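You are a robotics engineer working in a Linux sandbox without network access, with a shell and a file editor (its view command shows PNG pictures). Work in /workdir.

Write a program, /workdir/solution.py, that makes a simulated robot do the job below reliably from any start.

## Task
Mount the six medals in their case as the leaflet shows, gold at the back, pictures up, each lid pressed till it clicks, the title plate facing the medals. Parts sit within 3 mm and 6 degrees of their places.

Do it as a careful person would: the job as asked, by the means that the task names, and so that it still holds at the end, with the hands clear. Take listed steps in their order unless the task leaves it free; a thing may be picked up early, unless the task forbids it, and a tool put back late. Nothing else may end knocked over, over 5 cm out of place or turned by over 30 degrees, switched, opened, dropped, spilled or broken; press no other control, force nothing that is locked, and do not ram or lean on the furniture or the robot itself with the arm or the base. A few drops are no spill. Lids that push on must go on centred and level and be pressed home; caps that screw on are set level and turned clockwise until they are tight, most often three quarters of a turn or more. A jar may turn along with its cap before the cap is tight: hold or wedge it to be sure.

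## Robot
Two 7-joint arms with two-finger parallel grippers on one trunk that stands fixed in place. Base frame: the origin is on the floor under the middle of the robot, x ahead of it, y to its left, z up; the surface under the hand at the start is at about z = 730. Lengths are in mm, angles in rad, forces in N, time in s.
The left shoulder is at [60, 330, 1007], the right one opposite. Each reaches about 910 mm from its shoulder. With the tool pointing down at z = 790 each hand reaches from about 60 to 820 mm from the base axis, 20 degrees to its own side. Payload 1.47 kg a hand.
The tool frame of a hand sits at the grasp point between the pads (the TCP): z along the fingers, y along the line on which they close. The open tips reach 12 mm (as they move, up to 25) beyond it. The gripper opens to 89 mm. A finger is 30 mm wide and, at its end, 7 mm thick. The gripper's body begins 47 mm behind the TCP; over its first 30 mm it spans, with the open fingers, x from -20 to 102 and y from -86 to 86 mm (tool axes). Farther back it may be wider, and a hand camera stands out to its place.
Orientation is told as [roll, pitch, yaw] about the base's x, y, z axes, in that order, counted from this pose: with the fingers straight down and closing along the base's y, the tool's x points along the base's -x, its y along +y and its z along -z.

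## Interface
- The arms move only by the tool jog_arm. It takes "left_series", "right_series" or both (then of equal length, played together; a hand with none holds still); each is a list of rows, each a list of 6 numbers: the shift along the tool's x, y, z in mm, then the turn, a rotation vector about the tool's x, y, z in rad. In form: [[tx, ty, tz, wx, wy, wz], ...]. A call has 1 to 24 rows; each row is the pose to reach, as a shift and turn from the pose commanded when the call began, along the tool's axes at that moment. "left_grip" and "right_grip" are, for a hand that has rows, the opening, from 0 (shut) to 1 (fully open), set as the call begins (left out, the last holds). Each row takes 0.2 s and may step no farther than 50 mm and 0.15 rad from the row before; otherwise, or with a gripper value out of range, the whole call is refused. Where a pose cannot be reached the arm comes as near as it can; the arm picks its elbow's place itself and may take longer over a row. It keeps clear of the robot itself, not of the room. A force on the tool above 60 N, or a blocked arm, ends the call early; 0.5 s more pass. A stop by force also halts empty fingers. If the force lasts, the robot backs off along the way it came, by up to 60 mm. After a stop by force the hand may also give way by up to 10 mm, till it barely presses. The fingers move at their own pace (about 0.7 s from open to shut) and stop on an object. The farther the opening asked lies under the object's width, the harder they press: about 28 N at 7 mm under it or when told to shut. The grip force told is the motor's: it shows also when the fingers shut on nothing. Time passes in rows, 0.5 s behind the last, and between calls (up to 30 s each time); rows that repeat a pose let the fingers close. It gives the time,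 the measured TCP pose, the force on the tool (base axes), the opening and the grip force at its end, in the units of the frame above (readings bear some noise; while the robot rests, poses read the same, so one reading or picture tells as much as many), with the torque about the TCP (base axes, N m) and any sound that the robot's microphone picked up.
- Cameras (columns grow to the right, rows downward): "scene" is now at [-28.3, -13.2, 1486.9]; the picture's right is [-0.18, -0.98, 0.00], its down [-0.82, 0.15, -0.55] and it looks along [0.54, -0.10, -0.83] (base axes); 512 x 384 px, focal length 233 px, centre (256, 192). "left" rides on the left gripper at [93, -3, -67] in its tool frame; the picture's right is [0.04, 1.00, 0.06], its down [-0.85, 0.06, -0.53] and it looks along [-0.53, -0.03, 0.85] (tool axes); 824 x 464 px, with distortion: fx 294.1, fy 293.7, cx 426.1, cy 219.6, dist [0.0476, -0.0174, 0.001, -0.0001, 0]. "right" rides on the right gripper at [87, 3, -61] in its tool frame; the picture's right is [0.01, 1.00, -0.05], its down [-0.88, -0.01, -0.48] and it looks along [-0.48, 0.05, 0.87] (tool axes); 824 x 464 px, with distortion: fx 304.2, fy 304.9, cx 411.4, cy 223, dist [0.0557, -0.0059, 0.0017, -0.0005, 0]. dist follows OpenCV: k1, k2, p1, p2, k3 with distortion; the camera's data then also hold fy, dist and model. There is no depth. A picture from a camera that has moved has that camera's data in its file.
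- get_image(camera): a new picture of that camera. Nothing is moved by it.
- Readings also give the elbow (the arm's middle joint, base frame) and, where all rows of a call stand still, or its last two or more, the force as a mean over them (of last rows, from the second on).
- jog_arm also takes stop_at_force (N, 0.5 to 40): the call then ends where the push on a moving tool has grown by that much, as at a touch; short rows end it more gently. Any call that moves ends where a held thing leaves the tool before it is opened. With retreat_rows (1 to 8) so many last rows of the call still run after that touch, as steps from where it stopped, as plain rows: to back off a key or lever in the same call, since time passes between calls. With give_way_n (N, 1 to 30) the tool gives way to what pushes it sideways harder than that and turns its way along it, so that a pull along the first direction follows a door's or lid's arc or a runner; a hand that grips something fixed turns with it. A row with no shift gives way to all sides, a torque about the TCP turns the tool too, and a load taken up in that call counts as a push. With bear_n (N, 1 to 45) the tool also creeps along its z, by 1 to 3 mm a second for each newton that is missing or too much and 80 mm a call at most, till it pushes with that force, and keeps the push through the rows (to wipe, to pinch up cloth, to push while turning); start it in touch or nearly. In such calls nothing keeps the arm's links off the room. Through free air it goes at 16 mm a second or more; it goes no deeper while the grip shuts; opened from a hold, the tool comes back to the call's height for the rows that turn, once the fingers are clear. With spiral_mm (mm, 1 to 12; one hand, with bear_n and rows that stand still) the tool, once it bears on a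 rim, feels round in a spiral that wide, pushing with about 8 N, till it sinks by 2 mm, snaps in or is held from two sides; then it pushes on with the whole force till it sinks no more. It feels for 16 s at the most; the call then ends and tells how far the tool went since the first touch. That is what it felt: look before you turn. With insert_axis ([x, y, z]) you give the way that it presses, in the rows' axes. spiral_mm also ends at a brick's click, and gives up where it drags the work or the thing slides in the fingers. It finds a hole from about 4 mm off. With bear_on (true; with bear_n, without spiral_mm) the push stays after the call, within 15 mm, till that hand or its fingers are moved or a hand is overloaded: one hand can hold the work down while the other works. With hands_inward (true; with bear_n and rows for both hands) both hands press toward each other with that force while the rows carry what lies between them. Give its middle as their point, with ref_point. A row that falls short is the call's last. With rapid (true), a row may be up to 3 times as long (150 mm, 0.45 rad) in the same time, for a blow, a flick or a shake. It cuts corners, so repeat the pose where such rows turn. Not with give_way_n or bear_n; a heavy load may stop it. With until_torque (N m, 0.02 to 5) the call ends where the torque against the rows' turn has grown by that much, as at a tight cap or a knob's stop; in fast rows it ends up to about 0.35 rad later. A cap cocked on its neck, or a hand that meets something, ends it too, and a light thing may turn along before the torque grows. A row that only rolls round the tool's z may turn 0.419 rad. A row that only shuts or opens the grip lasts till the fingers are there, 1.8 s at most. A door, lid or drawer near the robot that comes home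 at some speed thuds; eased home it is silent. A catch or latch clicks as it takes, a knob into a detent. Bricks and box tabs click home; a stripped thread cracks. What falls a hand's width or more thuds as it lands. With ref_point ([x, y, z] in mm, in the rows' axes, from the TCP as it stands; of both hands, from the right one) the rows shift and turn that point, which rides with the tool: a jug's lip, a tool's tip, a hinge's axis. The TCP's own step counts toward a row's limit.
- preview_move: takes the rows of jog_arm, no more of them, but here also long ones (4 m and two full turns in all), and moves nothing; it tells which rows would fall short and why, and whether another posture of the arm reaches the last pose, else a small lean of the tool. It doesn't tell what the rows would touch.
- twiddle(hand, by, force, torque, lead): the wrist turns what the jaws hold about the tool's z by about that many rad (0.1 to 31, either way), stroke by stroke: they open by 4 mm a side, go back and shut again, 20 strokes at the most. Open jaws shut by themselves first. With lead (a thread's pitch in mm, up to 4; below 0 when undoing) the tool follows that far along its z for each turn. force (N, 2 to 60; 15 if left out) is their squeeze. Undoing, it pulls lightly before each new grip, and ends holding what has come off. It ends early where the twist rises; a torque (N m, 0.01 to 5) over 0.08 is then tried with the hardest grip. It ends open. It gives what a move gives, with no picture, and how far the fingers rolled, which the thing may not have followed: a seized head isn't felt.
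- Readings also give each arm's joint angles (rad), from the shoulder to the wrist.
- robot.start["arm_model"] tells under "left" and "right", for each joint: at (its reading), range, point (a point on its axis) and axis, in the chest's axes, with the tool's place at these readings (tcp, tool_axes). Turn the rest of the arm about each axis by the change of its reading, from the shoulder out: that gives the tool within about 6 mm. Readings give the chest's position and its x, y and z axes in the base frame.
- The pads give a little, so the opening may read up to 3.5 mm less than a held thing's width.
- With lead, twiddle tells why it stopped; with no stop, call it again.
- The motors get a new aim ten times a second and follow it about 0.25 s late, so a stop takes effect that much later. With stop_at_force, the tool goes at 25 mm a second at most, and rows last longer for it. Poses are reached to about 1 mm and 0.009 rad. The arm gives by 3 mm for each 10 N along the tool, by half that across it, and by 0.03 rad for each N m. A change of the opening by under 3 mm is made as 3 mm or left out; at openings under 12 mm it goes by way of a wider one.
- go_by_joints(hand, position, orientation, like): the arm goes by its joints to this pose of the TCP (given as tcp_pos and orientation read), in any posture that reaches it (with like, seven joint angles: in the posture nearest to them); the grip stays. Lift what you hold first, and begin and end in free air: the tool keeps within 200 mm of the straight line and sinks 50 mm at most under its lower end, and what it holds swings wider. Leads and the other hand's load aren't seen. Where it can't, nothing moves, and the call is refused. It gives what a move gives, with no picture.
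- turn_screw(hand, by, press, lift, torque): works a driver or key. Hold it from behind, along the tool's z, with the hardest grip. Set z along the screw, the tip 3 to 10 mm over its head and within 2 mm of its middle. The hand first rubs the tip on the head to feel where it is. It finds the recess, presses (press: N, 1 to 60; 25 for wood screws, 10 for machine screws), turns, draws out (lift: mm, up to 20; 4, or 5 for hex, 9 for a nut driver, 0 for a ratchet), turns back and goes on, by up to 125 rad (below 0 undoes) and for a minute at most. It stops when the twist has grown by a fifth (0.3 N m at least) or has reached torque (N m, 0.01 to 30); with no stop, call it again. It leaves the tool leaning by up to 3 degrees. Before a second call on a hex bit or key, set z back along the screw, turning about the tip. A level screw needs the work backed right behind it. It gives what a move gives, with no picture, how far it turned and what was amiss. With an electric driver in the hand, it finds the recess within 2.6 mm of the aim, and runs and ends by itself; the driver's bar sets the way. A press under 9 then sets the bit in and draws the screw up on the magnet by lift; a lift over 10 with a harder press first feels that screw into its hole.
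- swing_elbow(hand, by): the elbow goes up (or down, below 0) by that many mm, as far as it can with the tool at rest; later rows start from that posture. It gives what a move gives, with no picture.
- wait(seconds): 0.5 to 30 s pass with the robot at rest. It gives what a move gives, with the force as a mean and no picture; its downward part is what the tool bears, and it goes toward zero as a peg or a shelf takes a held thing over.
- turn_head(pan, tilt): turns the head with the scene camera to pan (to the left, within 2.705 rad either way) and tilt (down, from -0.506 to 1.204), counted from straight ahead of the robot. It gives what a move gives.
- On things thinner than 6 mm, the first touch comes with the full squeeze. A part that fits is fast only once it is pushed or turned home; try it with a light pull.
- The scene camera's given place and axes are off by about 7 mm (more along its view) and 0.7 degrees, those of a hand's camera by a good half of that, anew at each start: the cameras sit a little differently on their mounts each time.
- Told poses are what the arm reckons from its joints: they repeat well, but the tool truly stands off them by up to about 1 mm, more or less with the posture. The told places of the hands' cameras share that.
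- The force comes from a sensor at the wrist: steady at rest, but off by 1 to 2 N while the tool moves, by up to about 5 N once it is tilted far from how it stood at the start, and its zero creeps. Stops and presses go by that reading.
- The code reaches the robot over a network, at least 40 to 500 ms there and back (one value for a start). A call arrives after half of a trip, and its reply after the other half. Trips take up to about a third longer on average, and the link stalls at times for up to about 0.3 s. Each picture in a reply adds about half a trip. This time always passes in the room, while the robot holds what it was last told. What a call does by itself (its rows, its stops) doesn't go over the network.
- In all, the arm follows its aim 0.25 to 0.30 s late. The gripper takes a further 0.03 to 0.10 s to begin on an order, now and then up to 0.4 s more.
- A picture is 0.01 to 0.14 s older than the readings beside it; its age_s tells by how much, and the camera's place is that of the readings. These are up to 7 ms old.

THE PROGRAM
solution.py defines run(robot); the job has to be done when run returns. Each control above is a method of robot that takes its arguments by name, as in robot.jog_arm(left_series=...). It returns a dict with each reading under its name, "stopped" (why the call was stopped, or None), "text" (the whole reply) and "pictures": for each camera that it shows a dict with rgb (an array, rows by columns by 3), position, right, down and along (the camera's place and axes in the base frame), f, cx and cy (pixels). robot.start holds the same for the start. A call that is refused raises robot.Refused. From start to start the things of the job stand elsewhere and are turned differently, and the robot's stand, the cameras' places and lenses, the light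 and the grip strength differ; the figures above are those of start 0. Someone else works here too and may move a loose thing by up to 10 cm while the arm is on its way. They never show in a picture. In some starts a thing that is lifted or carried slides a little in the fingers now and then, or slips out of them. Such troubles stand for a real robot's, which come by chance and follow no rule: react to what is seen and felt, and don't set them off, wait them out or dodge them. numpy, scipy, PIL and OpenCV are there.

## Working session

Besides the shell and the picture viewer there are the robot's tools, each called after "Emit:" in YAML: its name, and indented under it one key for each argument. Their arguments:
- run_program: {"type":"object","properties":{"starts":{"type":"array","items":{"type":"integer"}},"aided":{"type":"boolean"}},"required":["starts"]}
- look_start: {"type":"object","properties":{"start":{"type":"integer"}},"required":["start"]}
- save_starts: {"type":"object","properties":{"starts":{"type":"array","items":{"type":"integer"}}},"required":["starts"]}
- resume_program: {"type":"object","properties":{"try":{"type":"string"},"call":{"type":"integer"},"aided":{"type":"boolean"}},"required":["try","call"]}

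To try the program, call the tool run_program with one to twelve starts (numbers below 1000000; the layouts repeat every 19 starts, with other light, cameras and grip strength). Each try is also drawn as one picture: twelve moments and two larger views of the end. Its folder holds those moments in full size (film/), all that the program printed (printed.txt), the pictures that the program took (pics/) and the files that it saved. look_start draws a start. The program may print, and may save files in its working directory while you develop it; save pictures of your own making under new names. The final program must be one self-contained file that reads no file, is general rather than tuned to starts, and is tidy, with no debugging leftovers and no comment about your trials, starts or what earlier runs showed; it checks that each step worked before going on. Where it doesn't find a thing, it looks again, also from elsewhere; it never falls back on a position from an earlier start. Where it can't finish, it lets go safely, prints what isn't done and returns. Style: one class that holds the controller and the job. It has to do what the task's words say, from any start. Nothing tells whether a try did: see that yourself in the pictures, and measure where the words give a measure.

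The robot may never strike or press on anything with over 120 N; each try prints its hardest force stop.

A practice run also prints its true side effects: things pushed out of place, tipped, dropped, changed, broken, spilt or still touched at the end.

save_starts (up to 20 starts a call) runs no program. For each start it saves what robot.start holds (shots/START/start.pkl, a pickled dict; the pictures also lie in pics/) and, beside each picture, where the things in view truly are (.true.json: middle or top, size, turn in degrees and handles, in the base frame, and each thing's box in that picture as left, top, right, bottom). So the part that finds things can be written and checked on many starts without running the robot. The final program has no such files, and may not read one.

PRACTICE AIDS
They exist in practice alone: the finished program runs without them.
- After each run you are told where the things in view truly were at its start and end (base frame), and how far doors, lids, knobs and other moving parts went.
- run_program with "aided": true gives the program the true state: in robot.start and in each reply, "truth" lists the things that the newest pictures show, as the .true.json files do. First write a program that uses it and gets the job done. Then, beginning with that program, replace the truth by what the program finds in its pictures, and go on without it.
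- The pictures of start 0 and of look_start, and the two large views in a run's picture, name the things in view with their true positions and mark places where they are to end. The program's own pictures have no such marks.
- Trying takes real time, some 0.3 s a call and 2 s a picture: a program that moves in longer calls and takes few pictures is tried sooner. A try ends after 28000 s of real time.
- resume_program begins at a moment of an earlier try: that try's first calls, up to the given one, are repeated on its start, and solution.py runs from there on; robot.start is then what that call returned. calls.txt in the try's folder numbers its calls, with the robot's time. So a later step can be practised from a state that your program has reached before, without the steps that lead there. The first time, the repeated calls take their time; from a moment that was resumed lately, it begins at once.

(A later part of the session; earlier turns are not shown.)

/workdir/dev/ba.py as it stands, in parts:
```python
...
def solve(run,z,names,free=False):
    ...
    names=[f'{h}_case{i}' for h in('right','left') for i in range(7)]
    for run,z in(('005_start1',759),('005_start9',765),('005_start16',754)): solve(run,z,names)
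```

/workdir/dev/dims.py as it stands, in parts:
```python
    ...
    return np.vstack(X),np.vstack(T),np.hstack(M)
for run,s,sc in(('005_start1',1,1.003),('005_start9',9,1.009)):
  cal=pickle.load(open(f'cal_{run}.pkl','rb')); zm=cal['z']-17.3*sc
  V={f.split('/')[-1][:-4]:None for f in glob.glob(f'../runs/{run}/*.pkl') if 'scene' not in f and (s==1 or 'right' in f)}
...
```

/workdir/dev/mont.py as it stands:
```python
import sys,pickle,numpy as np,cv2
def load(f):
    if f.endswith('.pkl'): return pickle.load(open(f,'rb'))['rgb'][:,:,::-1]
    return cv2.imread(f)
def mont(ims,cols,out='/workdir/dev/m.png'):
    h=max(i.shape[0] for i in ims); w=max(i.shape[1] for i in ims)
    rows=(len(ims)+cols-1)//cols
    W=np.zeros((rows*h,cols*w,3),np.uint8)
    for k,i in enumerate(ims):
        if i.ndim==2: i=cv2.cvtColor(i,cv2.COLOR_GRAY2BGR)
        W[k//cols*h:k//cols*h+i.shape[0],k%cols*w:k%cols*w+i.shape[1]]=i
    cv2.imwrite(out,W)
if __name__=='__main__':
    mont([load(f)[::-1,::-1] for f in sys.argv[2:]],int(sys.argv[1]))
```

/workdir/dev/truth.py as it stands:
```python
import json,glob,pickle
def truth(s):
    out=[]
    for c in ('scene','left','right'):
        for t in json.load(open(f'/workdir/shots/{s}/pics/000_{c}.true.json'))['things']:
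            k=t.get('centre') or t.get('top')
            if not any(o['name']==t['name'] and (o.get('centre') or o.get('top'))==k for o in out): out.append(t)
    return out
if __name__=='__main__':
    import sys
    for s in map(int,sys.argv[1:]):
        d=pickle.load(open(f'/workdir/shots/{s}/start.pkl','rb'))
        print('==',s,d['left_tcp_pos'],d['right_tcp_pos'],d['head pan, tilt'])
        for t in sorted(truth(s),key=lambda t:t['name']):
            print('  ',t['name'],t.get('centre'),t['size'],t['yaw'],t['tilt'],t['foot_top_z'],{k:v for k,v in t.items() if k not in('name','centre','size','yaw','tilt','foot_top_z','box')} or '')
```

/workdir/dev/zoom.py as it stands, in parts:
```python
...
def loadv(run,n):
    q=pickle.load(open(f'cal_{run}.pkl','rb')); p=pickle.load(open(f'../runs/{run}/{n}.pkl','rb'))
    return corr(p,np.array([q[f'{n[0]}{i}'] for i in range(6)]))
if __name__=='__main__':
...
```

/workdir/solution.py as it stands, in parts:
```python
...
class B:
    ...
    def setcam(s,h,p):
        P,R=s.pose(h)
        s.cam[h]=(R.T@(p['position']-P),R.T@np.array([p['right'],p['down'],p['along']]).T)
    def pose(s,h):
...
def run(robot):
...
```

View /workdir/dev/m.png

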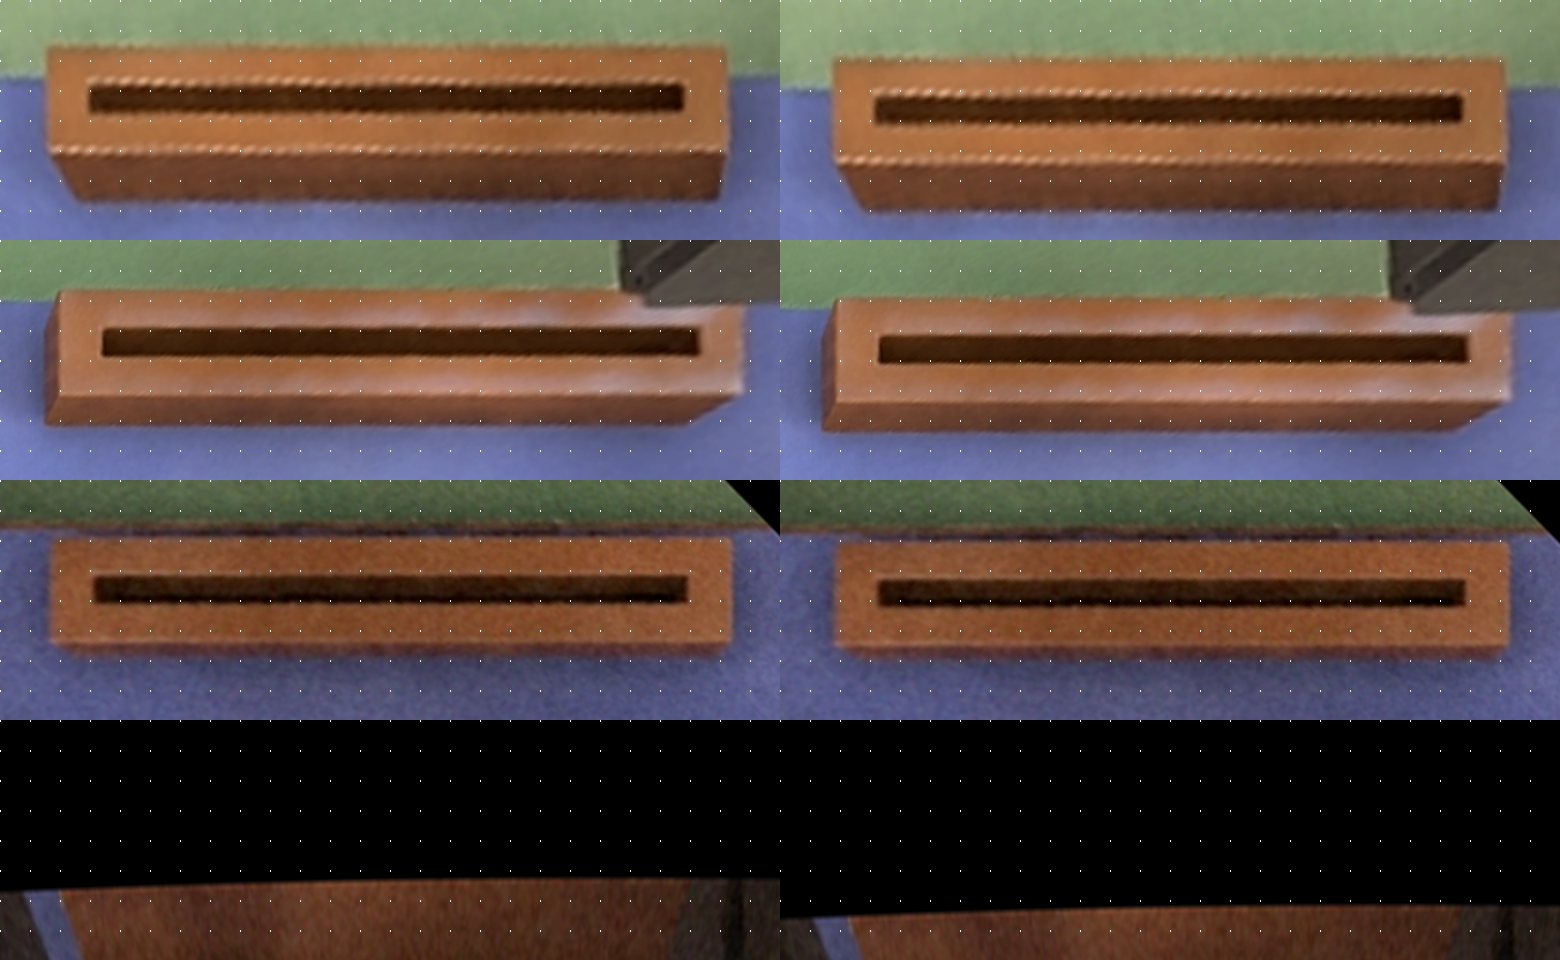

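```bash
cd /workdir/dev
cat > p1_vision.py <<'E'
"""Mounts six medals in their case: capsules, gold, silver, lids, title plate.

Lengths are in mm and angles in rad. The set's measures are given for scale 1;
the scale itself, all heights and the cameras' errors are measured in each run.
"""
from itertools import product
from types import SimpleNamespace

import cv2
import numpy as np
from scipy.ndimage import gaussian_filter1d, maximum_filter
from scipy.optimize import least_squares
from scipy.spatial.transform import Rotation

# The robot.
SIDE = {"left": 1, "right": -1}
FINGERS_DOWN = np.diag([-1.0, 1.0, -1.0])
UP = np.array([0.0, 0.0, 1.0])
FULL_OPENING = 88.8
FINGER_HALF_WIDTH = 15.5

# The case. Its frame lies in the middle of its top, x toward the slot.
CASE_HALF = np.array([90.0, 120.0])
CASE_HEIGHT = 17.3
HOLE_DEPTH = 4.8
HOLE_X = {"gold": 25.15, "silver": -48.35}
HOLE_Y = (75.4, -3.93, -77.44)
HOLE_RADIUS = (27.21, 23.37, 19.54)
SLOT = np.array([76.0, 0.0, 11.5])
SLOT_HALF = np.array([2.3, 48.5])
BLOCK_HALF = np.array([8.6, 55.5])

# The parts; sizes are counted from large to small.
SIZES = ("large", "medium", "small")
METALS = ("gold", "silver")
CAPSULE_RADIUS = (26.9, 23.05, 19.2)
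MEDAL_RADIUS = (21.15, 17.3, 13.45)
HEIGHT = {"capsule": 12.5, "lid": 7.8, "gold": 3.85, "silver": 3.85}
SHOULDER_HEIGHT = 7.7
PEDESTAL_HEIGHT = 8.6
PLATE_HALF = np.array([1.92, 48.1, 17.3])


# ---------------------------------------------------------------- geometry

def unit(v):
    return v / np.maximum(np.linalg.norm(v, axis=-1, keepdims=True), 1e-9)


def wrapped(angle):
    return (angle + np.pi) % (2 * np.pi) - np.pi


def turned(vector):
    return cv2.Rodrigues(np.array(vector, float))[0]


def about_z(angle):
    return turned([0.0, 0.0, angle])


def tool_axes(yaw, pitch=0.0, roll=0.0):
    return Rotation.from_euler("xyz", [roll, pitch, yaw]).as_matrix() @ FINGERS_DOWN


def tip_length(opening):
    """How far the finger tips reach beyond the TCP; they swing on links."""
    return np.sqrt(55.0 ** 2 - (opening / 2 - 9.2) ** 2) - 29.7


def box(low, high):
    return np.array(list(product(*zip(low, high))), float)


def ring(count):
    """Radial and tangential unit vectors round the z axis."""
    a = (np.arange(count) + 0.5) * 2 * np.pi / count
    return np.c_[np.cos(a), np.sin(a), 0 * a], np.c_[-np.sin(a), np.cos(a), 0 * a]


def rectangle(half, spacing):
    """Points, tangents and outward normals along a level rectangle."""
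    rows = []
    for out in np.array([[1.0, 0, 0], [0, 1.0, 0], [-1.0, 0, 0], [0, -1.0, 0]]):
        along = np.cross(UP, out)
        depth, length = abs(out[:2]) @ half, abs(along[:2]) @ half
        for t in np.linspace(1.5 - length, length - 1.5, max(3, int(2 * length / spacing))):
            rows.append((out * depth + along * t, along, out))
    return tuple(np.array(rows).transpose(1, 0, 2))


# ----------------------------------------------------------------- cameras

def make_view(picture):
    u, _, vt = np.linalg.svd([picture["right"], picture["down"], picture["along"]])
    rgb = np.asarray(picture["rgb"], np.float32)
    return SimpleNamespace(
        rgb=rgb, eye=np.array(picture["position"], float), axes=u @ vt,
        focal=np.array([picture["f"], picture.get("fy", picture["f"])]),
        centre=np.array([picture["cx"], picture["cy"]]),
        dist=np.array(picture.get("dist", np.zeros(5)), float),
        free=np.pad(np.ones(np.subtract(rgb.shape[:2], 8), np.uint8), 4), layers={})


def corrected(view, error):
    """The view with its camera shifted and turned along its own axes."""
    return SimpleNamespace(**{**vars(view), "eye": view.eye + error[:3] @ view.axes,
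                              "axes": turned(error[3:6]).T @ view.axes})


def project(view, points):
    q = (points - view.eye) @ view.axes.T
    x, y = (q[..., i] / np.maximum(q[..., 2], 1.0) for i in (0, 1))
    k1, k2, p1, p2, k3 = view.dist
    r = x * x + y * y
    near = np.minimum(r, 3.6)
    gain, fade = 1 + near * (k1 + near * (k2 + near * k3)), near / np.maximum(r, 1e-9)
    bent = [x * gain + fade * (2 * p1 * x * y + p2 * (r + 2 * x * x)),
            y * gain + fade * (2 * p2 * x * y + p1 * (r + 2 * y * y))]
    return np.stack(bent, -1) * view.focal + view.centre


def sample(image, pixels, how=cv2.INTER_LINEAR):
    grid = np.clip(pixels, -100, 2000).astype(np.float32)
    if grid.ndim == 2:
        return cv2.remap(image, grid[None], None, how)[0]
    return cv2.remap(image, grid, None, how)


def in_sight(view, points):
    return sample(view.free, project(view, points), cv2.INTER_NEAREST) > 0


def without(view, *solids):
    """The view with all that these convex solids cover masked out."""
    free = view.free.copy()
    for corners in solids:
        hull = cv2.convexHull(np.round(project(view, corners)).astype(np.int32))
        cv2.fillConvexPoly(free, hull, 0)
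        cv2.polylines(free, [hull], True, 0, 5)
    return SimpleNamespace(**{**vars(view), "free": free})


def finger_solids(opening):
    """Boxes round the pads, their backs and their links, in the tool's frame."""
    y, tip = opening / 2, tip_length(opening)
    links = np.r_[box((-17, y + 1, tip - 45), (17, y + 22, tip - 38)),
                  box((-17, 8, -50), (17, 75, -49))]
    finger = [box((-16, y, tip - 45), (16, y + 7.5, tip)),
              box((-10, y, tip - 45), (10, y + 15, tip - 1)), links]
    return [corners * [1, side, 1] for corners in finger for side in (1, -1)]


def plane_grid(origin, rows, columns, half, step):
    """Points of a plane as a picture: `rows` points up in it, `columns` to its left."""
    a, b = (np.arange(int(h / step), -int(h / step) - 1, -1) * step for h in half)
    return origin + a[:, None, None] * rows + b[None, :, None] * columns


def level_grid(origin, half, step, yaw=0.0):
    axes = about_z(yaw)
    return plane_grid(origin, axes[:, 0], axes[:, 1], half, step)


def layer(view, name):
    """A picture in which things of this kind stand out as bright."""
    if name not in view.layers:
        r, g, b = cv2.split(view.rgb)
        recipes = {
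            "case": lambda: 100 * np.log((b + 12) / (np.maximum(r, g) + 12)),
            "mat": lambda: 100 * np.log((g + 12) / (0.6 * r + 0.4 * b + 12)),
            "capsule": lambda: np.minimum(np.minimum(r, g), b),
            "lid": lambda: -60 * np.log(np.maximum(np.maximum(r, g), b) + 25),
            "gold": lambda: r - b,
            "silver": lambda: 1.1 * (r + b) - 1.6 * g,
            "plate": lambda: 100 * np.log((r + 12) / (0.5 * (g + b) + 12)),
            "light": lambda: np.log((r + g) / 2 + 8)}
        view.layers[name] = recipes[name]()
    return view.layers[name]


# ------------------------------------------------------- fitting to edges

def find_edges(view, name, points, tangents, outward, reach):
    """Looks for edges within `reach` pixels of a model's points.

    With a layer's name it takes those where the layer falls off outward,
    without one any change of colour.
    """
    pixels = project(view, points)
    along = unit(project(view, points + 0.1 * tangents) - pixels)
    normal = np.c_[along[:, 1], -along[:, 0]]
    normal[((project(view, points + 0.1 * outward) - pixels) * normal).sum(1) < 0] *= -1
    steps = np.arange(-reach - 2.5, reach + 2.6, 0.5)
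    lines = pixels[:, None] + steps[:, None] * normal[:, None]
    image = layer(view, name) if name else view.rgb
    profile = sum(sample(image, lines + k * along[:, None], cv2.INTER_CUBIC) for k in (-1, 0, 1))
    slope = gaussian_filter1d(profile, 1.3 + reach / 10, axis=1, order=1) * 2 / 3
    slope = -slope if name else np.linalg.norm(slope, axis=2)
    peaks = (slope >= np.roll(slope, 1, 1)) & (slope > np.roll(slope, -1, 1)) & (abs(steps) <= reach)
    best = (peaks * slope * np.exp(-0.5 * (steps / reach) ** 2)).argmax(1).clip(1, len(steps) - 2)
    rows = np.arange(len(points))
    a, b, c = (slope[rows, best + k] for k in (-1, 0, 1))
    offset = steps[best] + np.clip(0.25 * (a - c) / np.minimum(a - 2 * b + c, -1e-6), -0.5, 0.5)
    found = pixels + offset[:, None] * normal
    free = sample(view.free, pixels, cv2.INTER_NEAREST) > 0
    return SimpleNamespace(pixels=found, normal=normal, offset=offset, free=free,
                           good=free & peaks[rows, best] & (b > 1.8))


def edge_errors(view, points, edges):
    good = edges.good
    return ((project(view, points[good]) - edges.pixels[good]) * edges.normal[good]).sum(1)


def fit(model, views, start, spread, stages):
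    """Fits model(values, view) -> points, tangents, outward, visible to the views.

    `spread` tells how far each value may stray from `start` (0 holds it) and
    `stages` lists the layers and search widths. The result's `score` is the
    share of the visible outline that lies on an edge.
    """
    start, spread = np.array(start, float), np.array(spread, float)
    values, loose = start.copy(), np.flatnonzero(spread)

    def observe(name, reach):
        found = []
        for view in views:
            *outline, visible = model(values, view)
            edges = find_edges(view, name, *outline, reach)
            edges.good &= visible
            edges.free &= visible
            found.append(edges)
        return found

    def errors(at):
        return np.concatenate([edge_errors(v, model(at, v)[0], e) for v, e in zip(views, seen)])

    for name, reach in stages:
        seen = observe(name, reach)
        base = errors(values)
        nudges = np.diag(spread * 1e-3)[loose]
        slopes = np.array([errors(values + nudge) - base for nudge in nudges]).T * 1e3
        strayed, step = (values - start)[loose] / spread[loose], np.zeros(len(loose))
        for width in reach * np.array([1.0, 0.6, 0.4, 0.25, 0.25]):
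            weighted = slopes.T / (1 + ((base + slopes @ step) / width) ** 2) ** 2
            step = -np.linalg.solve(weighted @ slopes + np.eye(len(loose)), weighted @ base + strayed)
        values[loose] += step * spread[loose]
    seen = observe(stages[-1][0], 2.5)
    hits = sum(np.exp(-0.5 * (e.offset[e.good] / 0.8) ** 2).sum() for e in seen)
    count = sum(e.free.sum() for e in seen)
    return SimpleNamespace(values=values, score=hits / max(count, 12), edges=seen)


# ---------------------------------------------------------------- the case

def case_frame(values):
    """Origin and scaled axes from x, y, z, yaw, scale and two slants."""
    return values[:3], turned([*values[5:7], 0.0]) @ about_z(values[3]) * values[4]


def case_model(filled=()):
    """The edges of the case's blue top; `filled` names holes that hold a capsule."""
    radial, tangent = ring(48)
    pieces = [(*rectangle(CASE_HALF, 4.0), "border")]
    for metal, size in product(METALS, range(3)):
        rim = [HOLE_X[metal], HOLE_Y[size], 0.0] + HOLE_RADIUS[size] * radial
        pieces.append((rim, tangent, -radial, "filled" if (metal, size) in filled else "empty"))
    points, tangents, outward = (np.vstack([piece[i] for piece in pieces]) for i in range(3))
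    role = np.concatenate([[piece[3]] * len(piece[0]) for piece in pieces])
    border, empty = role == "border", role == "empty"
    behind_block = (points[:, 0] > SLOT[0]) & (abs(points[:, 1]) < BLOCK_HALF[1] + 12)

    def model(values, view):
        origin, axes = case_frame(values)
        placed, out = points @ axes.T + origin, outward @ axes.T
        facing = (unit(view.eye - placed) * out).sum(1)
        placed[border & (facing > 0)] -= HOLE_DEPTH * axes[:, 2]
        return placed, tangents @ axes.T, out, (border | empty | (facing < -0.3)) & ~behind_block
    return model


def fit_case(view, start, spread, filled=(), reaches=(8, 4)):
    stages = [("case", reach) for reach in reaches] + [(None, 2), (None, 1.5)]
    return fit(case_model(filled), [view], start, spread, stages)


def search_case(view, near, half, scales):
    """Finds the blue top with its six holes on the level plane through `near`."""
    step = 2.5
    grid = level_grid(np.array(near, float), half, step)
    valid = in_sight(view, grid)
    blue = sample(layer(view, "case"), project(view, grid))
    if valid.sum() < 3000:
        return None
    low, high = np.percentile(blue[valid], 25), np.sort(blue[valid])[-1500]
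    evidence = (np.clip((blue - low) / max(high - low, 10.0) * 4 - 2.2, -1, 1) * valid).astype(np.float32)
    patch = level_grid(np.zeros(3), (150, 165), step)
    best = (0.3, None)
    for scale, yaw in product(scales, np.arange(-0.5, 0.51, 0.04)):
        local = (patch @ about_z(yaw))[..., :2] / scale
        beyond = (abs(local) - CASE_HALF).max(-1)
        shape = np.where(beyond < 0, 1.0, -1.0) * (beyond < 15)
        for metal, size in product(METALS, range(3)):
            shape[np.linalg.norm(local - [HOLE_X[metal], HOLE_Y[size]], axis=-1) < HOLE_RADIUS[size]] = -1
        match = cv2.filter2D(evidence, -1, shape.astype(np.float32), borderType=cv2.BORDER_CONSTANT)
        score = match.max() / abs(shape).sum()
        if score > best[0]:
            best = (score, np.r_[grid[np.unravel_index(match.argmax(), match.shape)], yaw, scale, 0, 0])
    return best[1]


# ------------------------------------------------------------- round parts

def radius_of(kind, size):
    return (MEDAL_RADIUS if kind in METALS else CAPSULE_RADIUS)[size]


def profile_of(kind, size):
    """Radius and height of each circle of a part's hull, counted from its middle."""
    r, h = radius_of(kind, size), HEIGHT[kind]
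    if kind == "capsule":
        circles = [(r, 0.4), (r, SHOULDER_HEIGHT), (r - 3.4, h)]
    elif kind == "lid":
        circles = [(r - 0.1, 0.0), (r - 0.1, h - 0.4), (r - 0.5, h)]
    else:
        circles = [(r - 0.6, 0.0), (r, 0.6), (r, h - 0.6), (r - 0.6, h)]
    return np.array(circles) - [0, h / 2]


def disc_axes(values):
    """A round part's axes from its x, y, z and two slants."""
    return turned([*values[3:5], 0.0])


def disc_model(kind, size, scale):
    """The silhouette of a round part."""
    profile = profile_of(kind, size) * scale
    radial, tangent = ring(64)
    slants = np.diff(profile, axis=0)
    faces = np.r_[[[0, -1]], unit(np.c_[slants[:, 1], -slants[:, 0]]), [[0, 1]]]
    points, below, above = (np.vstack([r * radial + z * UP for r, z in rows])
                            for rows in (profile, faces[:-1], faces[1:]))
    tangents = np.tile(tangent, (len(profile), 1))

    def model(values, view):
        axes = disc_axes(values)
        to_eye = (view.eye - values[:3]) @ axes - points
        visible = (to_eye * below).sum(1) * (to_eye * above).sum(1) < 0
        return points @ axes.T + values[:3], tangents @ axes.T, unit(points) @ axes.T, visible
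    return model


def find_discs(view, origin, half, scale):
    """Lists the round things on the level plane through `origin`."""
    grid = level_grid(origin, half, 1.0)
    pixels = project(view, grid)
    valid = cv2.erode(sample(view.free, pixels, cv2.INTER_NEAREST), np.ones((3, 3))) > 0
    valid &= unit(view.eye - grid)[..., 2] > 0.5
    colour = np.log(cv2.GaussianBlur(sample(view.rgb, pixels), (0, 0), 0.8) + 15)
    across, down = (cv2.Sobel(colour, -1, *order, scale=1 / 8) for order in ((1, 0), (0, 1)))
    energy = (across ** 2 + down ** 2).sum(-1) + 0.035 ** 2
    double = [((across ** 2 - down ** 2).sum(-1) / energy * valid).astype(np.float32),
              (2 * (across * down).sum(-1) / energy * valid).astype(np.float32)]
    radii = np.arange(11.0, 30.0) * scale
    row, column = np.mgrid[-33:34, -33:34]
    angle, rounds = 2 * np.arctan2(row, column), []
    for radius in radii:
        band = np.exp(-0.5 * ((np.hypot(row, column) - radius) / 0.7) ** 2)
        rounds.append(sum(cv2.filter2D(part, -1, band * wave(angle) / band.sum())
                          for part, wave in zip(double, (np.cos, np.sin))))
    rounds = np.array(rounds)
    best = rounds.max(0)
    peaks = np.argwhere((best == maximum_filter(best, 15)) & (best > 0.5) & valid)
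    discs = []
    for i, j in sorted(peaks, key=lambda peak: -best[tuple(peak)]):
        around = rounds[:, max(i - 2, 0):i + 3, max(j - 2, 0):j + 3].max((1, 2))
        radius = radii[around > 0.8 * best[i, j]].max()
        if all(np.linalg.norm(grid[i, j] - d.centre) > 0.8 * max(radius, d.radius) for d in discs):
            kind = kind_by_looks(view, grid[i, j], radius)
            if kind:
                discs.append(SimpleNamespace(kind=kind, centre=grid[i, j].copy(), radius=radius,
                                             score=best[i, j]))
    return discs


def kind_by_looks(view, centre, radius):
    """Tells capsules, lids and medals apart by their colour and texture."""
    grid = level_grid(centre, (radius + 10, radius + 10), 0.8)
    distance = np.linalg.norm(grid - centre, axis=-1)
    pixels, valid = project(view, grid), in_sight(view, grid)
    zones = [valid & (distance < 0.55 * radius), valid & (abs(distance - radius + 2.5) < 2),
             valid & (distance > radius + 4)]
    if min(zone.sum() for zone in zones) < 30:
        return None
    rgb, light = sample(view.rgb, pixels), sample(layer(view, "light"), pixels)
    middle, rim, ground = (np.log(np.median(rgb[zone], axis=0) + 8) for zone in zones)
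    detail = cv2.GaussianBlur(light, (0, 0), 0.8) - cv2.GaussianBlur(light, (0, 0), 2.5)
    texture = detail[zones[0]].std()
    view.dbg=(middle[0]-middle[2],middle[1]-(middle[0]+middle[2])/2,rim[1]-ground[1],middle[1]-ground[1],texture)
    if middle[0] - middle[2] > 0.6 and rim[0] > ground[0] + 0.15:
        return "gold"
    if rim.max() < ground.max() - 0.15:
        return "lid"
    if middle[2] < ground[2] + 0.15:
        return None
    return "silver" if texture > 0.015 else "capsule"
E
cat > t1.py <<'E'
from p1_vision import *
import pickle,glob,time,sys
from mont import mont
from truth import truth
def loadv(run,n,cal=True):
    p=pickle.load(open(f'../runs/{run}/{n}.pkl','rb')); v=make_view(p)
    if n=='scene': return v
    if cal:
        q=pickle.load(open(f'cal_{run}.pkl','rb')); e=np.array([q[f'{n[0]}{i}'] for i in range(6)]); e[3:]/=100; v=corrected(v,e)
    P,R=p['pose']; return without(v,*[c@R.T+P for c in finger_solids(p['width'])])
def draw(v):
    im=v.rgb[:,:,::-1].astype(np.uint8).copy(); cv2.drawContours(im,cv2.findContours(v.free,1,1)[0],-1,(255,0,255),1); return im
if __name__=='__main__':
  ims=[]
  for run in('005_start1','005_start9','005_start16'):
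    q=pickle.load(open(f'cal_{run}.pkl','rb')); s=q['b']/120
    t=time.time(); print(search_case(loadv(run,'scene'),[600,0,760],(300,350),[1.]),time.time()-t,q['x'],q['y'])
    for h,sg in SIDE.items():
        v=loadv(run,h+'_survey'); t=time.time()
        D=find_discs(v,np.array([q['x']-20,q['y']+sg*260,q['z']-9]),(230,230),s); print(time.time()-t)
        im=draw(v)
        for d in D:
            kind_by_looks(v,d.centre,d.radius)
            print('  ',d.kind,d.centre[:2].round(),round(d.radius/s),round(d.score,2),np.round(v.dbg,3))
            uv=project(v,d.centre+ring(40)[0]*d.radius); cv2.polylines(im,[uv.round().astype(np.int32)],True,(0,255,255),1); cv2.putText(im,d.kind[:3],tuple(uv[0].astype(int).tolist()),0,.5,(255,255,255),1)
        ims.append(im)
  mont(ims,2)
E
python3 t1.py
```

```text
[ 5.625e+02 -2.500e+01  7.600e+02 -6.000e-02  1.000e+00  0.000e+00
  0.000e+00] 0.19317150115966797 557.6126645400448 -16.071367164083167
0.4729647636413574
   silver [449. 270.] 23 0.98 [ 0.254 -0.022  0.682  0.657  0.054]
   silver [453. 180.] 19 0.98 [ 0.248 -0.024  0.515  0.339  0.049]
   capsule [546. 172.] 29 0.98 [ 0.283 -0.014  0.599  0.879  0.007]
   silver [452. 348.] 15 0.97 [ 0.256 -0.011  0.536  0.281  0.042]
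   capsule [386. 149.] 25 0.97 [ 0.277 -0.019  0.599  0.978  0.013]
   silver [528. 372.] 21 0.97 [ 0.314 -0.006  0.449  0.685  0.024]
   lid [666. 313.] 21 0.96 [ 0.193  0.062 -0.715 -0.046  0.026]
   capsule [680. 235.] 26 0.95 [ 0.336 -0.01   0.391  0.896  0.012]
   lid [513.  56.] 29 0.95 [ 0.789 -0.023 -0.329 -0.101  0.013]
   lid [589.  53.] 29 0.94 [ 0.777 -0.026 -0.336 -0.123  0.012]
   silver [369. 247.] 27 0.9 [ 0.315 -0.01   0.558  0.963  0.017]
0.4388091564178467
   gold [ 430. -295.] 24 0.98 [ 1.268  0.357 -0.022  0.384  0.055]
   gold [ 429. -376.] 16 0.98 [1.132 0.282 0.183 0.286 0.042]
   gold [ 435. -210.] 20 0.98 [1.248 0.314 0.022 0.218 0.057]
   silver [ 516. -392.] 22 0.97 [0.231 0.011 0.287 0.689 0.02 ]
   lid [ 668. -336.] 25 0.97 [ 0.209  0.094 -0.543  0.045  0.018]
   lid [ 499. -201.] 29 0.97 [ 0.16   0.135 -0.651  0.018  0.006]
   lid [510. -87.] 21 0.96 [ 0.671 -0.007 -0.361 -0.112  0.01 ]
   lid [ 494. -301.] 24 0.96 [ 0.168  0.116 -0.683  0.008  0.008]
   lid [ 675. -193.] 21 0.94 [ 0.23   0.085 -0.547 -0.061  0.03 ]
   lid [ 626. -253.] 29 0.93 [ 0.151  0.123 -0.624 -0.042  0.005]
   lid [582. -90.] 20 0.58 [ 0.798 -0.012 -0.365 -0.22   0.009]
[ 7.175e+02 -3.250e+01  7.600e+02  1.000e-01  1.000e+00  0.000e+00
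  0.000e+00] 0.17589998245239258 694.92025251938 -37.377467458666786
0.43834590911865234
   gold [544. 220.] 24 0.98 [1.132 0.293 0.107 0.465 0.054]
   silver [649. 212.] 21 0.97 [0.168 0.02  0.554 0.742 0.048]
   silver [489. 161.] 24 0.96 [0.155 0.02  0.743 0.99  0.021]
   lid [612. 282.] 29 0.96 [ 0.092  0.09  -0.588  0.05   0.012]
   lid [775. 130.] 21 0.96 [ 0.071  0.077 -0.554 -0.083  0.021]
   lid [639.  27.] 29 0.94 [ 0.528 -0.066 -0.331 -0.164  0.013]
   lid [715.  36.] 29 0.93 [ 0.495 -0.06  -0.327 -0.153  0.012]
   gold [534. 308.] 15 0.93 [1.076 0.232 0.21  0.088 0.042]
   capsule [484. 326.] 24 0.88 [0.101 0.016 0.433 0.804 0.011]
   capsule [772. 363.] 29 0.65 [0.132 0.023 0.452 0.929 0.007]
   lid [542. 292.] 16 0.54 [ 0.215  0.229 -0.159 -0.714  0.146]
0.4173457622528076
   silver [ 603. -238.] 19 0.98 [ 0.062 -0.018  0.558  0.441  0.053]
   capsule [ 691. -247.] 29 0.98 [0.042 0.018 0.498 0.813 0.008]
   silver [ 613. -324.] 23 0.97 [ 0.061 -0.026  0.46   0.529  0.058]
   silver [ 618. -409.] 15 0.97 [ 0.057 -0.018  0.489  0.263  0.04 ]
   lid [ 734. -104.] 21 0.97 [ 0.541 -0.078 -0.374 -0.203  0.012]
   lid [ 658. -113.] 21 0.96 [ 0.452 -0.079 -0.385 -0.122  0.011]
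   lid [ 667. -338.] 24 0.96 [ 0.06   0.075 -0.659  0.008  0.009]
   lid [ 780. -256.] 22 0.95 [ 0.04   0.065 -0.505 -0.212  0.022]
   lid [ 857. -373.] 25 0.95 [ 0.114  0.066 -0.535  0.01   0.012]
   lid [ 800. -319.] 29 0.94 [ 0.036  0.091 -0.621 -0.031  0.006]
   lid [787. -70.] 14 0.6 [ 0.061 -0.104 -0.314 -0.761  0.093]
   silver [ 754. -434.] 21 0.53 [ 0.117 -0.004  0.153  0.743  0.029]
[ 6.675e+02 -1.000e+02  7.600e+02 -6.000e-02  1.000e+00  0.000e+00
  0.000e+00] 0.16152620315551758 664.883761381958 -101.82550483070882
0.43007469177246094
   capsule [627. 141.] 29 0.98 [0.179 0.06  0.63  0.936 0.006]
   silver [568. 242.] 15 0.98 [0.117 0.058 0.529 0.381 0.046]
   gold [561.  91.] 20 0.96 [ 1.245  0.355  0.035 -0.044  0.056]
   gold [568. 166.] 24 0.96 [1.28  0.382 0.012 0.217 0.06 ]
   silver [495.  89.] 21 0.96 [0.168 0.062 0.662 0.842 0.029]
   lid [696. -39.] 29 0.96 [ 0.585  0.04  -0.312 -0.12   0.01 ]
   lid [782. 268.] 26 0.96 [ 0.099  0.147 -0.477 -0.051  0.015]
   lid [624. -36.] 29 0.95 [ 0.61   0.038 -0.273 -0.093  0.011]
   capsule [747. 157.] 25 0.95 [0.212 0.069 0.531 0.745 0.011]
   silver [495. 251.] 20 0.83 [0.201 0.071 0.371 0.905 0.04 ]
   lid [725.  62.] 29 0.79 [ 0.109  0.152 -0.528  0.008  0.034]
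   lid [749. -72.] 14 0.53 [ 0.548  0.022 -0.516 -0.148  0.083]
0.4307434558868408
   silver [ 542. -284.] 19 0.99 [ 0.07  -0.002  0.73   0.621  0.049]
   silver [ 544. -365.] 23 0.98 [ 0.029 -0.004  0.609  0.631  0.054]
   capsule [ 629. -270.] 29 0.98 [0.185 0.008 0.479 0.881 0.007]
   gold [ 539. -443.] 16 0.97 [0.857 0.184 0.171 0.225 0.041]
   capsule [ 656. -367.] 25 0.97 [0.174 0.012 0.508 0.79  0.01 ]
   lid [ 725. -305.] 21 0.96 [ 0.11   0.082 -0.69  -0.131  0.022]
   lid [ 724. -378.] 29 0.96 [ 0.141  0.102 -0.627  0.002  0.006]
   lid [ 700. -468.] 25 0.96 [ 0.118  0.1   -0.649 -0.065  0.007]
   lid [ 689. -171.] 21 0.95 [ 0.506 -0.044 -0.296 -0.154  0.009]
   lid [ 585. -434.] 21 0.93 [ 0.134  0.082 -0.529 -0.058  0.012]
   lid [ 617. -168.] 21 0.93 [ 0.425 -0.04  -0.22  -0.015  0.009]
```

View /workdir/dev/m.png

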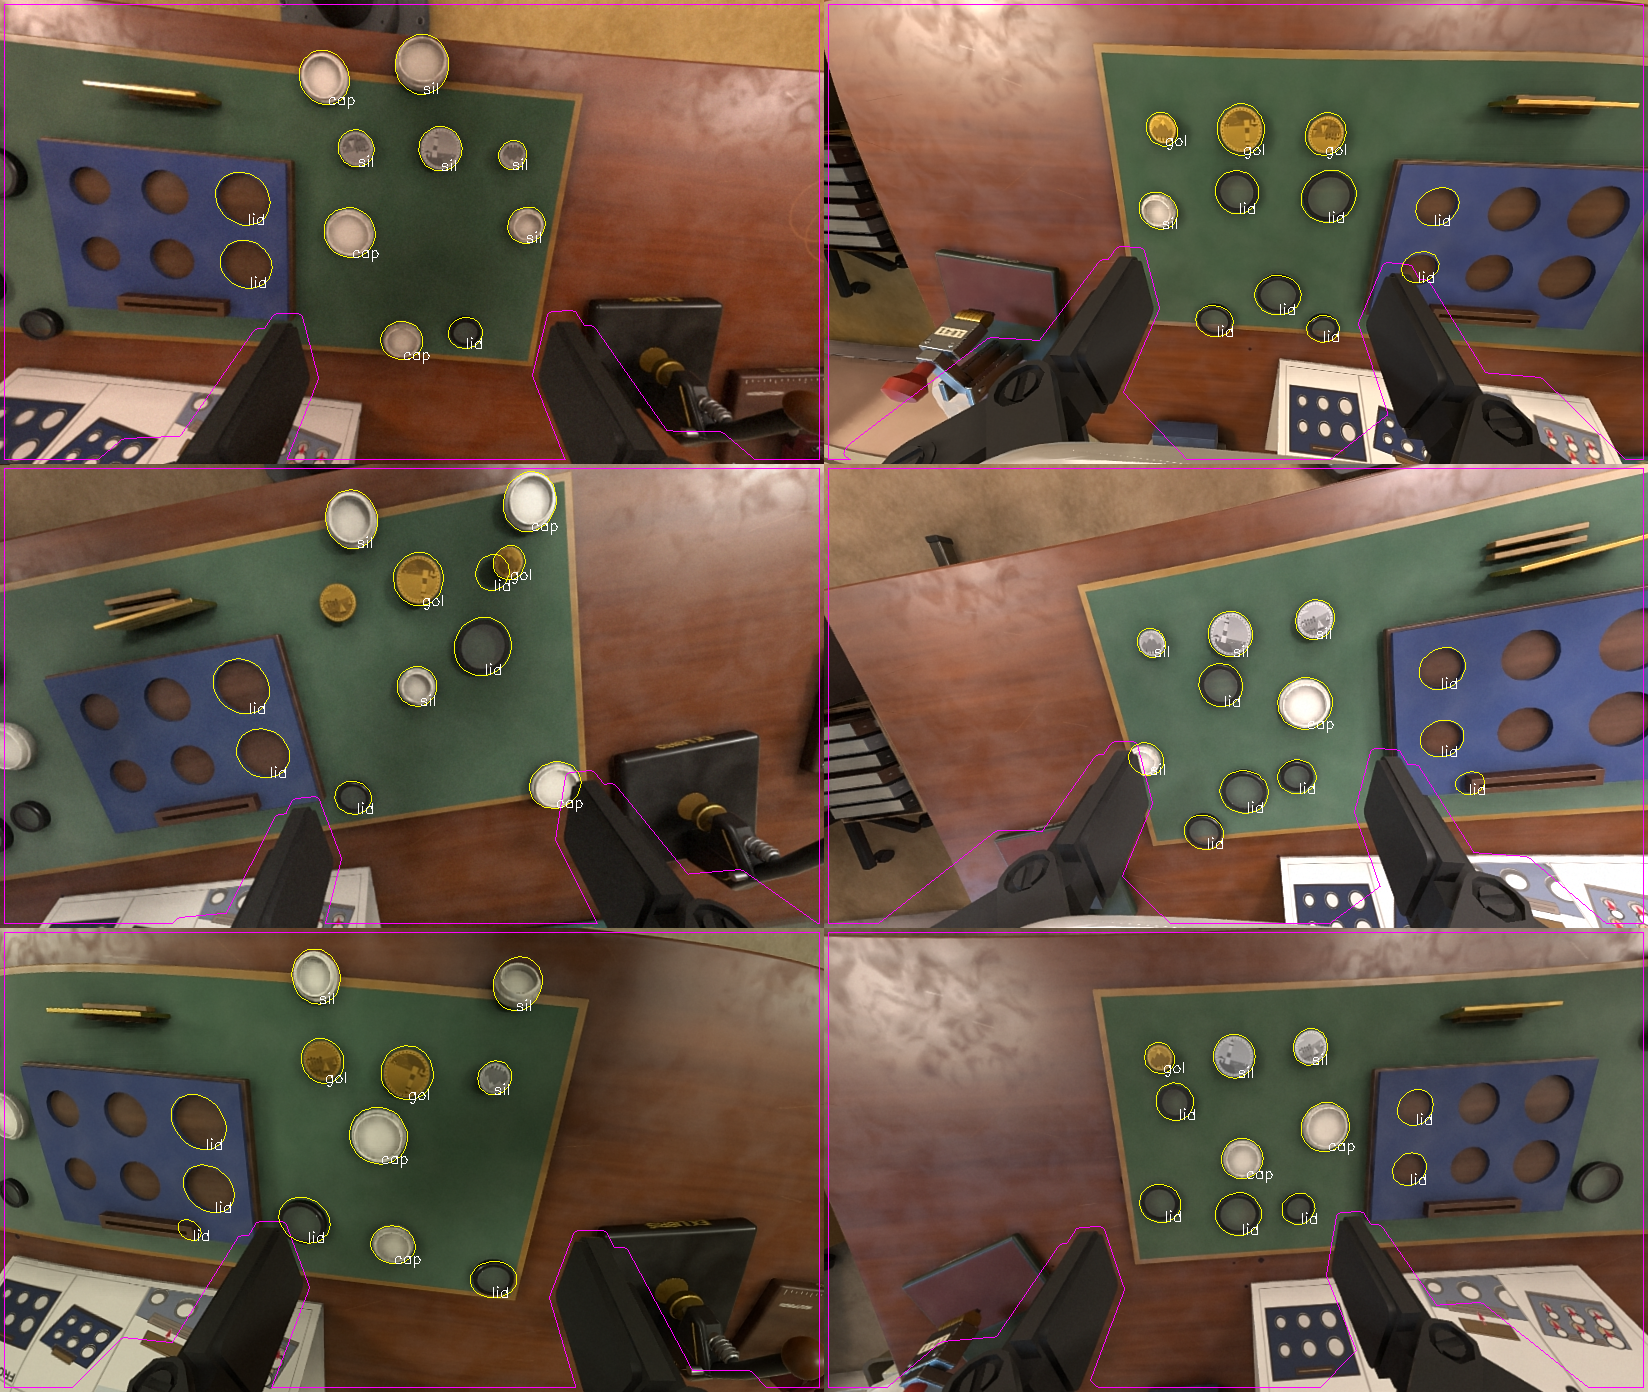

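```bash
cd /workdir/dev && cat > t2.py <<'E'
from t1 import *
F={0:[],1:[],2:[]}
for run,st in(('005_start1',1),('005_start9',9),('005_start16',16)):
    q=pickle.load(open(f'cal_{run}.pkl','rb')); s=q['b']/120
    for f in sorted(glob.glob(f'../runs/{run}/*medal*_a.pkl')):
        n=f.split('/')[-1][:-6]; name=n.split('_')[1].replace('-',' '); t=[t for t in truth(st) if t['name']==name][0]
        size=SIZES.index(name.split()[0]); kind=name.split()[1]
        v=loadv(run,n+'_a')
        r=fit(disc_model(kind,size,s),[v],[*t['centre'],0,0],[5,5,2,0,0],[(kind,8),(kind,4),(kind,2),(kind,1.5)])
        g=level_grid(r.values[:3]+UP*1.92*s,(1,1),1/48.,np.radians(t['yaw']+90)); c=g[48,48].copy(); g=(g-c)*MEDAL_RADIUS[size]*s+c
        F[size].append(sample(v.rgb,project(v,g),cv2.INTER_CUBIC)); print(st,name,(r.values[:3]-t['centre']).round(1),round(r.score,2))
pickle.dump(F,open('faces.pkl','wb'))
mont([cv2.resize(np.clip(i[:,:,::-1],0,255).astype(np.uint8),(240,240)) for k in F for i in F[k]],6)
E
python3 t2.py
```

```text
1 large silver medal [ 0.4 -0.  -0.2] 0.91
1 medium silver medal [ 0.9 -0.6 -0.5] 0.92
1 small silver medal [ 0.8 -0.7 -0.9] 0.89
1 large gold medal [ 1.5 -0.5 -0.4] 0.92
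1 medium gold medal [ 0.7 -1.  -0.5] 0.86
1 small gold medal [ 1.7 -0.3 -1. ] 0.83
9 large gold medal [ 0.3 -0.4 -0.4] 0.97
9 medium gold medal [ 0.7  0.4 -1. ] 0.94
9 small gold medal [ 0.4 -0.  -1.1] 0.95
9 large silver medal [ 1.1 -0.2 -0.7] 0.9
9 medium silver medal [ 1.  -0.6 -1.7] 0.9
9 small silver medal [ 1.5  0.3 -0.7] 0.86
16 large gold medal [ 1.2  0.3 -2.7] 0.8
16 medium gold medal [ 0.7  0.5 -2.7] 0.78
16 small silver medal [ 1.9 -0.5 -3.9] 0.7
16 large silver medal [ 0.7  0.  -2.5] 0.9
16 medium silver medal [ 0.6 -0.7 -2.8] 0.89
16 small gold medal [ 0.1 -0.6 -2.4] 0.92
```

View /workdir/dev/m.png

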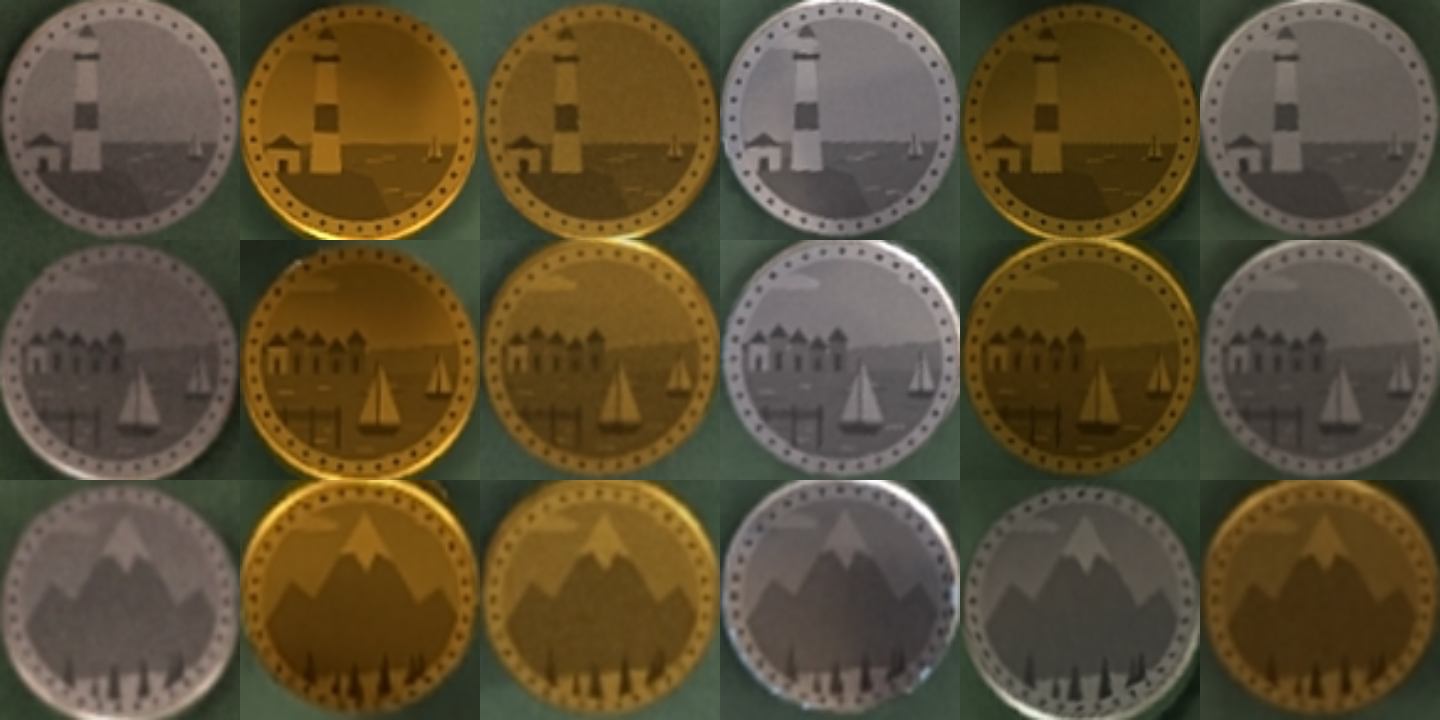

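```bash
cd /workdir/dev && cat > t3.py <<'E'
from t1 import *
F=pickle.load(open('faces.pkl','rb')); out=[];ims=[]
yy,xx=np.mgrid[-48:49,-48:49]/48.; rr=np.hypot(xx,yy)
hp=lambda a:a-cv2.GaussianBlur(a,(0,0),4)
for k in F:
    L=[np.log((f[...,0]+f[...,1]).clip(0)/2+8).astype(np.float32) for f in F[k]]
    ref=L[2]; A=[]
    for l in L:
        W=np.eye(2,3,dtype=np.float32); _,W=cv2.findTransformECC(hp(ref)*(rr<.9).astype(np.float32),hp(l),W,cv2.MOTION_TRANSLATION,(3,100,1e-6),(rr<.8).astype(np.uint8),5)
        a=cv2.warpAffine(l,W,(97,97),flags=cv2.INTER_CUBIC+cv2.WARP_INVERSE_MAP,borderMode=cv2.BORDER_REPLICATE); A.append(a-a[rr<.75].mean())
    a=np.median(A,0)
    d=cv2.GaussianBlur(a,(0,0),.8)-cv2.GaussianBlur(a,(0,0),2); big=cv2.resize(d,None,fx=5,fy=5,interpolation=cv2.INTER_CUBIC)
    pk=np.argwhere((-big==maximum_filter(-big,21))&(big<-.03)); pk=((pk-2)/5-48)/48; pk=pk[abs(np.linalg.norm(pk,axis=1)-.9)<.05]
    r=least_squares(lambda c:np.linalg.norm(pk-c[:2],axis=1)-c[2],[0,0,.9],loss='cauchy',f_scale=.005); print(k,len(pk),r.x,np.median(abs(r.fun)))
    n=28; g=(np.arange(n)-(n-1)/2)*1.6/n; X,Y=np.meshgrid(g,g)
    t=cv2.remap(cv2.GaussianBlur(a.astype(np.float32),(0,0),.8),((X+r.x[1])*48+48).astype(np.float32),((Y+r.x[0])*48+48).astype(np.float32),cv2.INTER_LINEAR)
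    m=np.hypot(X,Y)<.785; lo,hi=np.percentile(t[m],[1,99]); q=np.clip((t-lo)/(hi-lo)*5,0,5).round().astype(int)
    out.append([''.join('#*+-:.'[q[i,j]] if m[i,j] else ' ' for j in range(n)) for i in range(n)])
s='\n'.join('  '.join(r).rstrip() for r in zip(*out)); print(s); open('pictures.txt','w').write(s)
E
python3 t3.py
```

```text
0 36 [0.00728968 0.00227953 0.90895705] 0.001316122653238161
1 36 [-5.33944786e-03  1.53015158e-04  9.04796551e-01] 0.0015717659336121348
2 36 [-0.01102539  0.00279516  0.89924449] 0.0034670644949604257
           :-:--:                        ::::::                        ::::::
        **-:::-::---                  ::::::::::::                  ::::::::::::
      ..::::::::::::--              ....::::::::::::              ...::--:.:::::::
     :....:::::::::::--            ......::::::::::::            .....:::...:::::::
    -::*++*-::::::::::::          ::::::::::::::::::::          :::::::::...::::::::
   --::----::::::::::::::        ::::::::::::::::::::::        :::::::::.....::::::::
  ::--::..::::::::::::::::      ::::::::::::::::::::::::      :-::::::::......::::::::
  ::::::..::::::::::::::-:      ::::::::::::::::::::::::      :::::::::--:..-:::::::::
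 :::::::..:::::::::::---:::    :::::::::::::::::::::::::.    :::::::::-++-.:++-::::::::
 :::::::..::::::::------:::    :::*-:-:::::-::::::::::::.    ::::::::-++++--+++-:::::::
 :::::::..:::::::::----::::    +++#*-*-:-:+#-::::::::::..    ::::::::-++++++++++-::::::
:::::::----:::::::::::::::::  -**+++*#*+#+**+:::::::::::::  :::--:::-+++++++++++-:::::::
:::::::+##*:::::::::::::::::  -.:-++-++*#*+++-------------  :::++-::+++++++++++++-::---:
:::::::*##*:::::::::::::::::  :::-*++*++*++*+----------+--  ::-+++--++++++++++++++:-++-:
:::::::*##*:::::::::::::::::  :+:-*++#++#++#+-+---------:-  :-++++++++++++++++++++-++++-
:::::::-+++:::::::::::::::::  -+--*++*++*++*+++-++++---::-  :-++++++++++++++++++++++++++
:-*+:::....:::::::::::::-:::  ++++++++++++++++-:++++++-:.+  -+++++++++++++++++++++++++++
 ###*--...:-++++++++++++--+    +++++++-++++++-:.-+++++::.    ++++++++++++++++++++++++++
 ::::++...:+******+*****-:+    +--+++++++++++::.:+++++-+-    ++++++++++++++++++++++++++
 .-:.++....+***++++****+***    ++++++++++++++::.:+++++*##    ++++++++++++++++++++++++++
  #+.**....+****+*********      ++++++++++++-:-..-++++++      ++++++++++++++++++++++++
  #+-**----*#*************      ********#*++-:-..:++++++      ++++++++++++++++++++**++
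   #*###########*********        #**###*#*++::-..:+++++        +++*++++++++++**++***+
    ####*#######**++****          ++**++**+***#*+++-++          ++#*+++++*+++#*++*#*
     **##########++++++            +**++*++*#####*+++            +#*++++**+--#+--##
      ##*########***+*              *+++*+++*+**++++              #+---:+*:::#-.-#
        **########**                  ++*+++++++++                  .:+:+#:.:#+.
           ######                        ++++++                        :+#-.:
```

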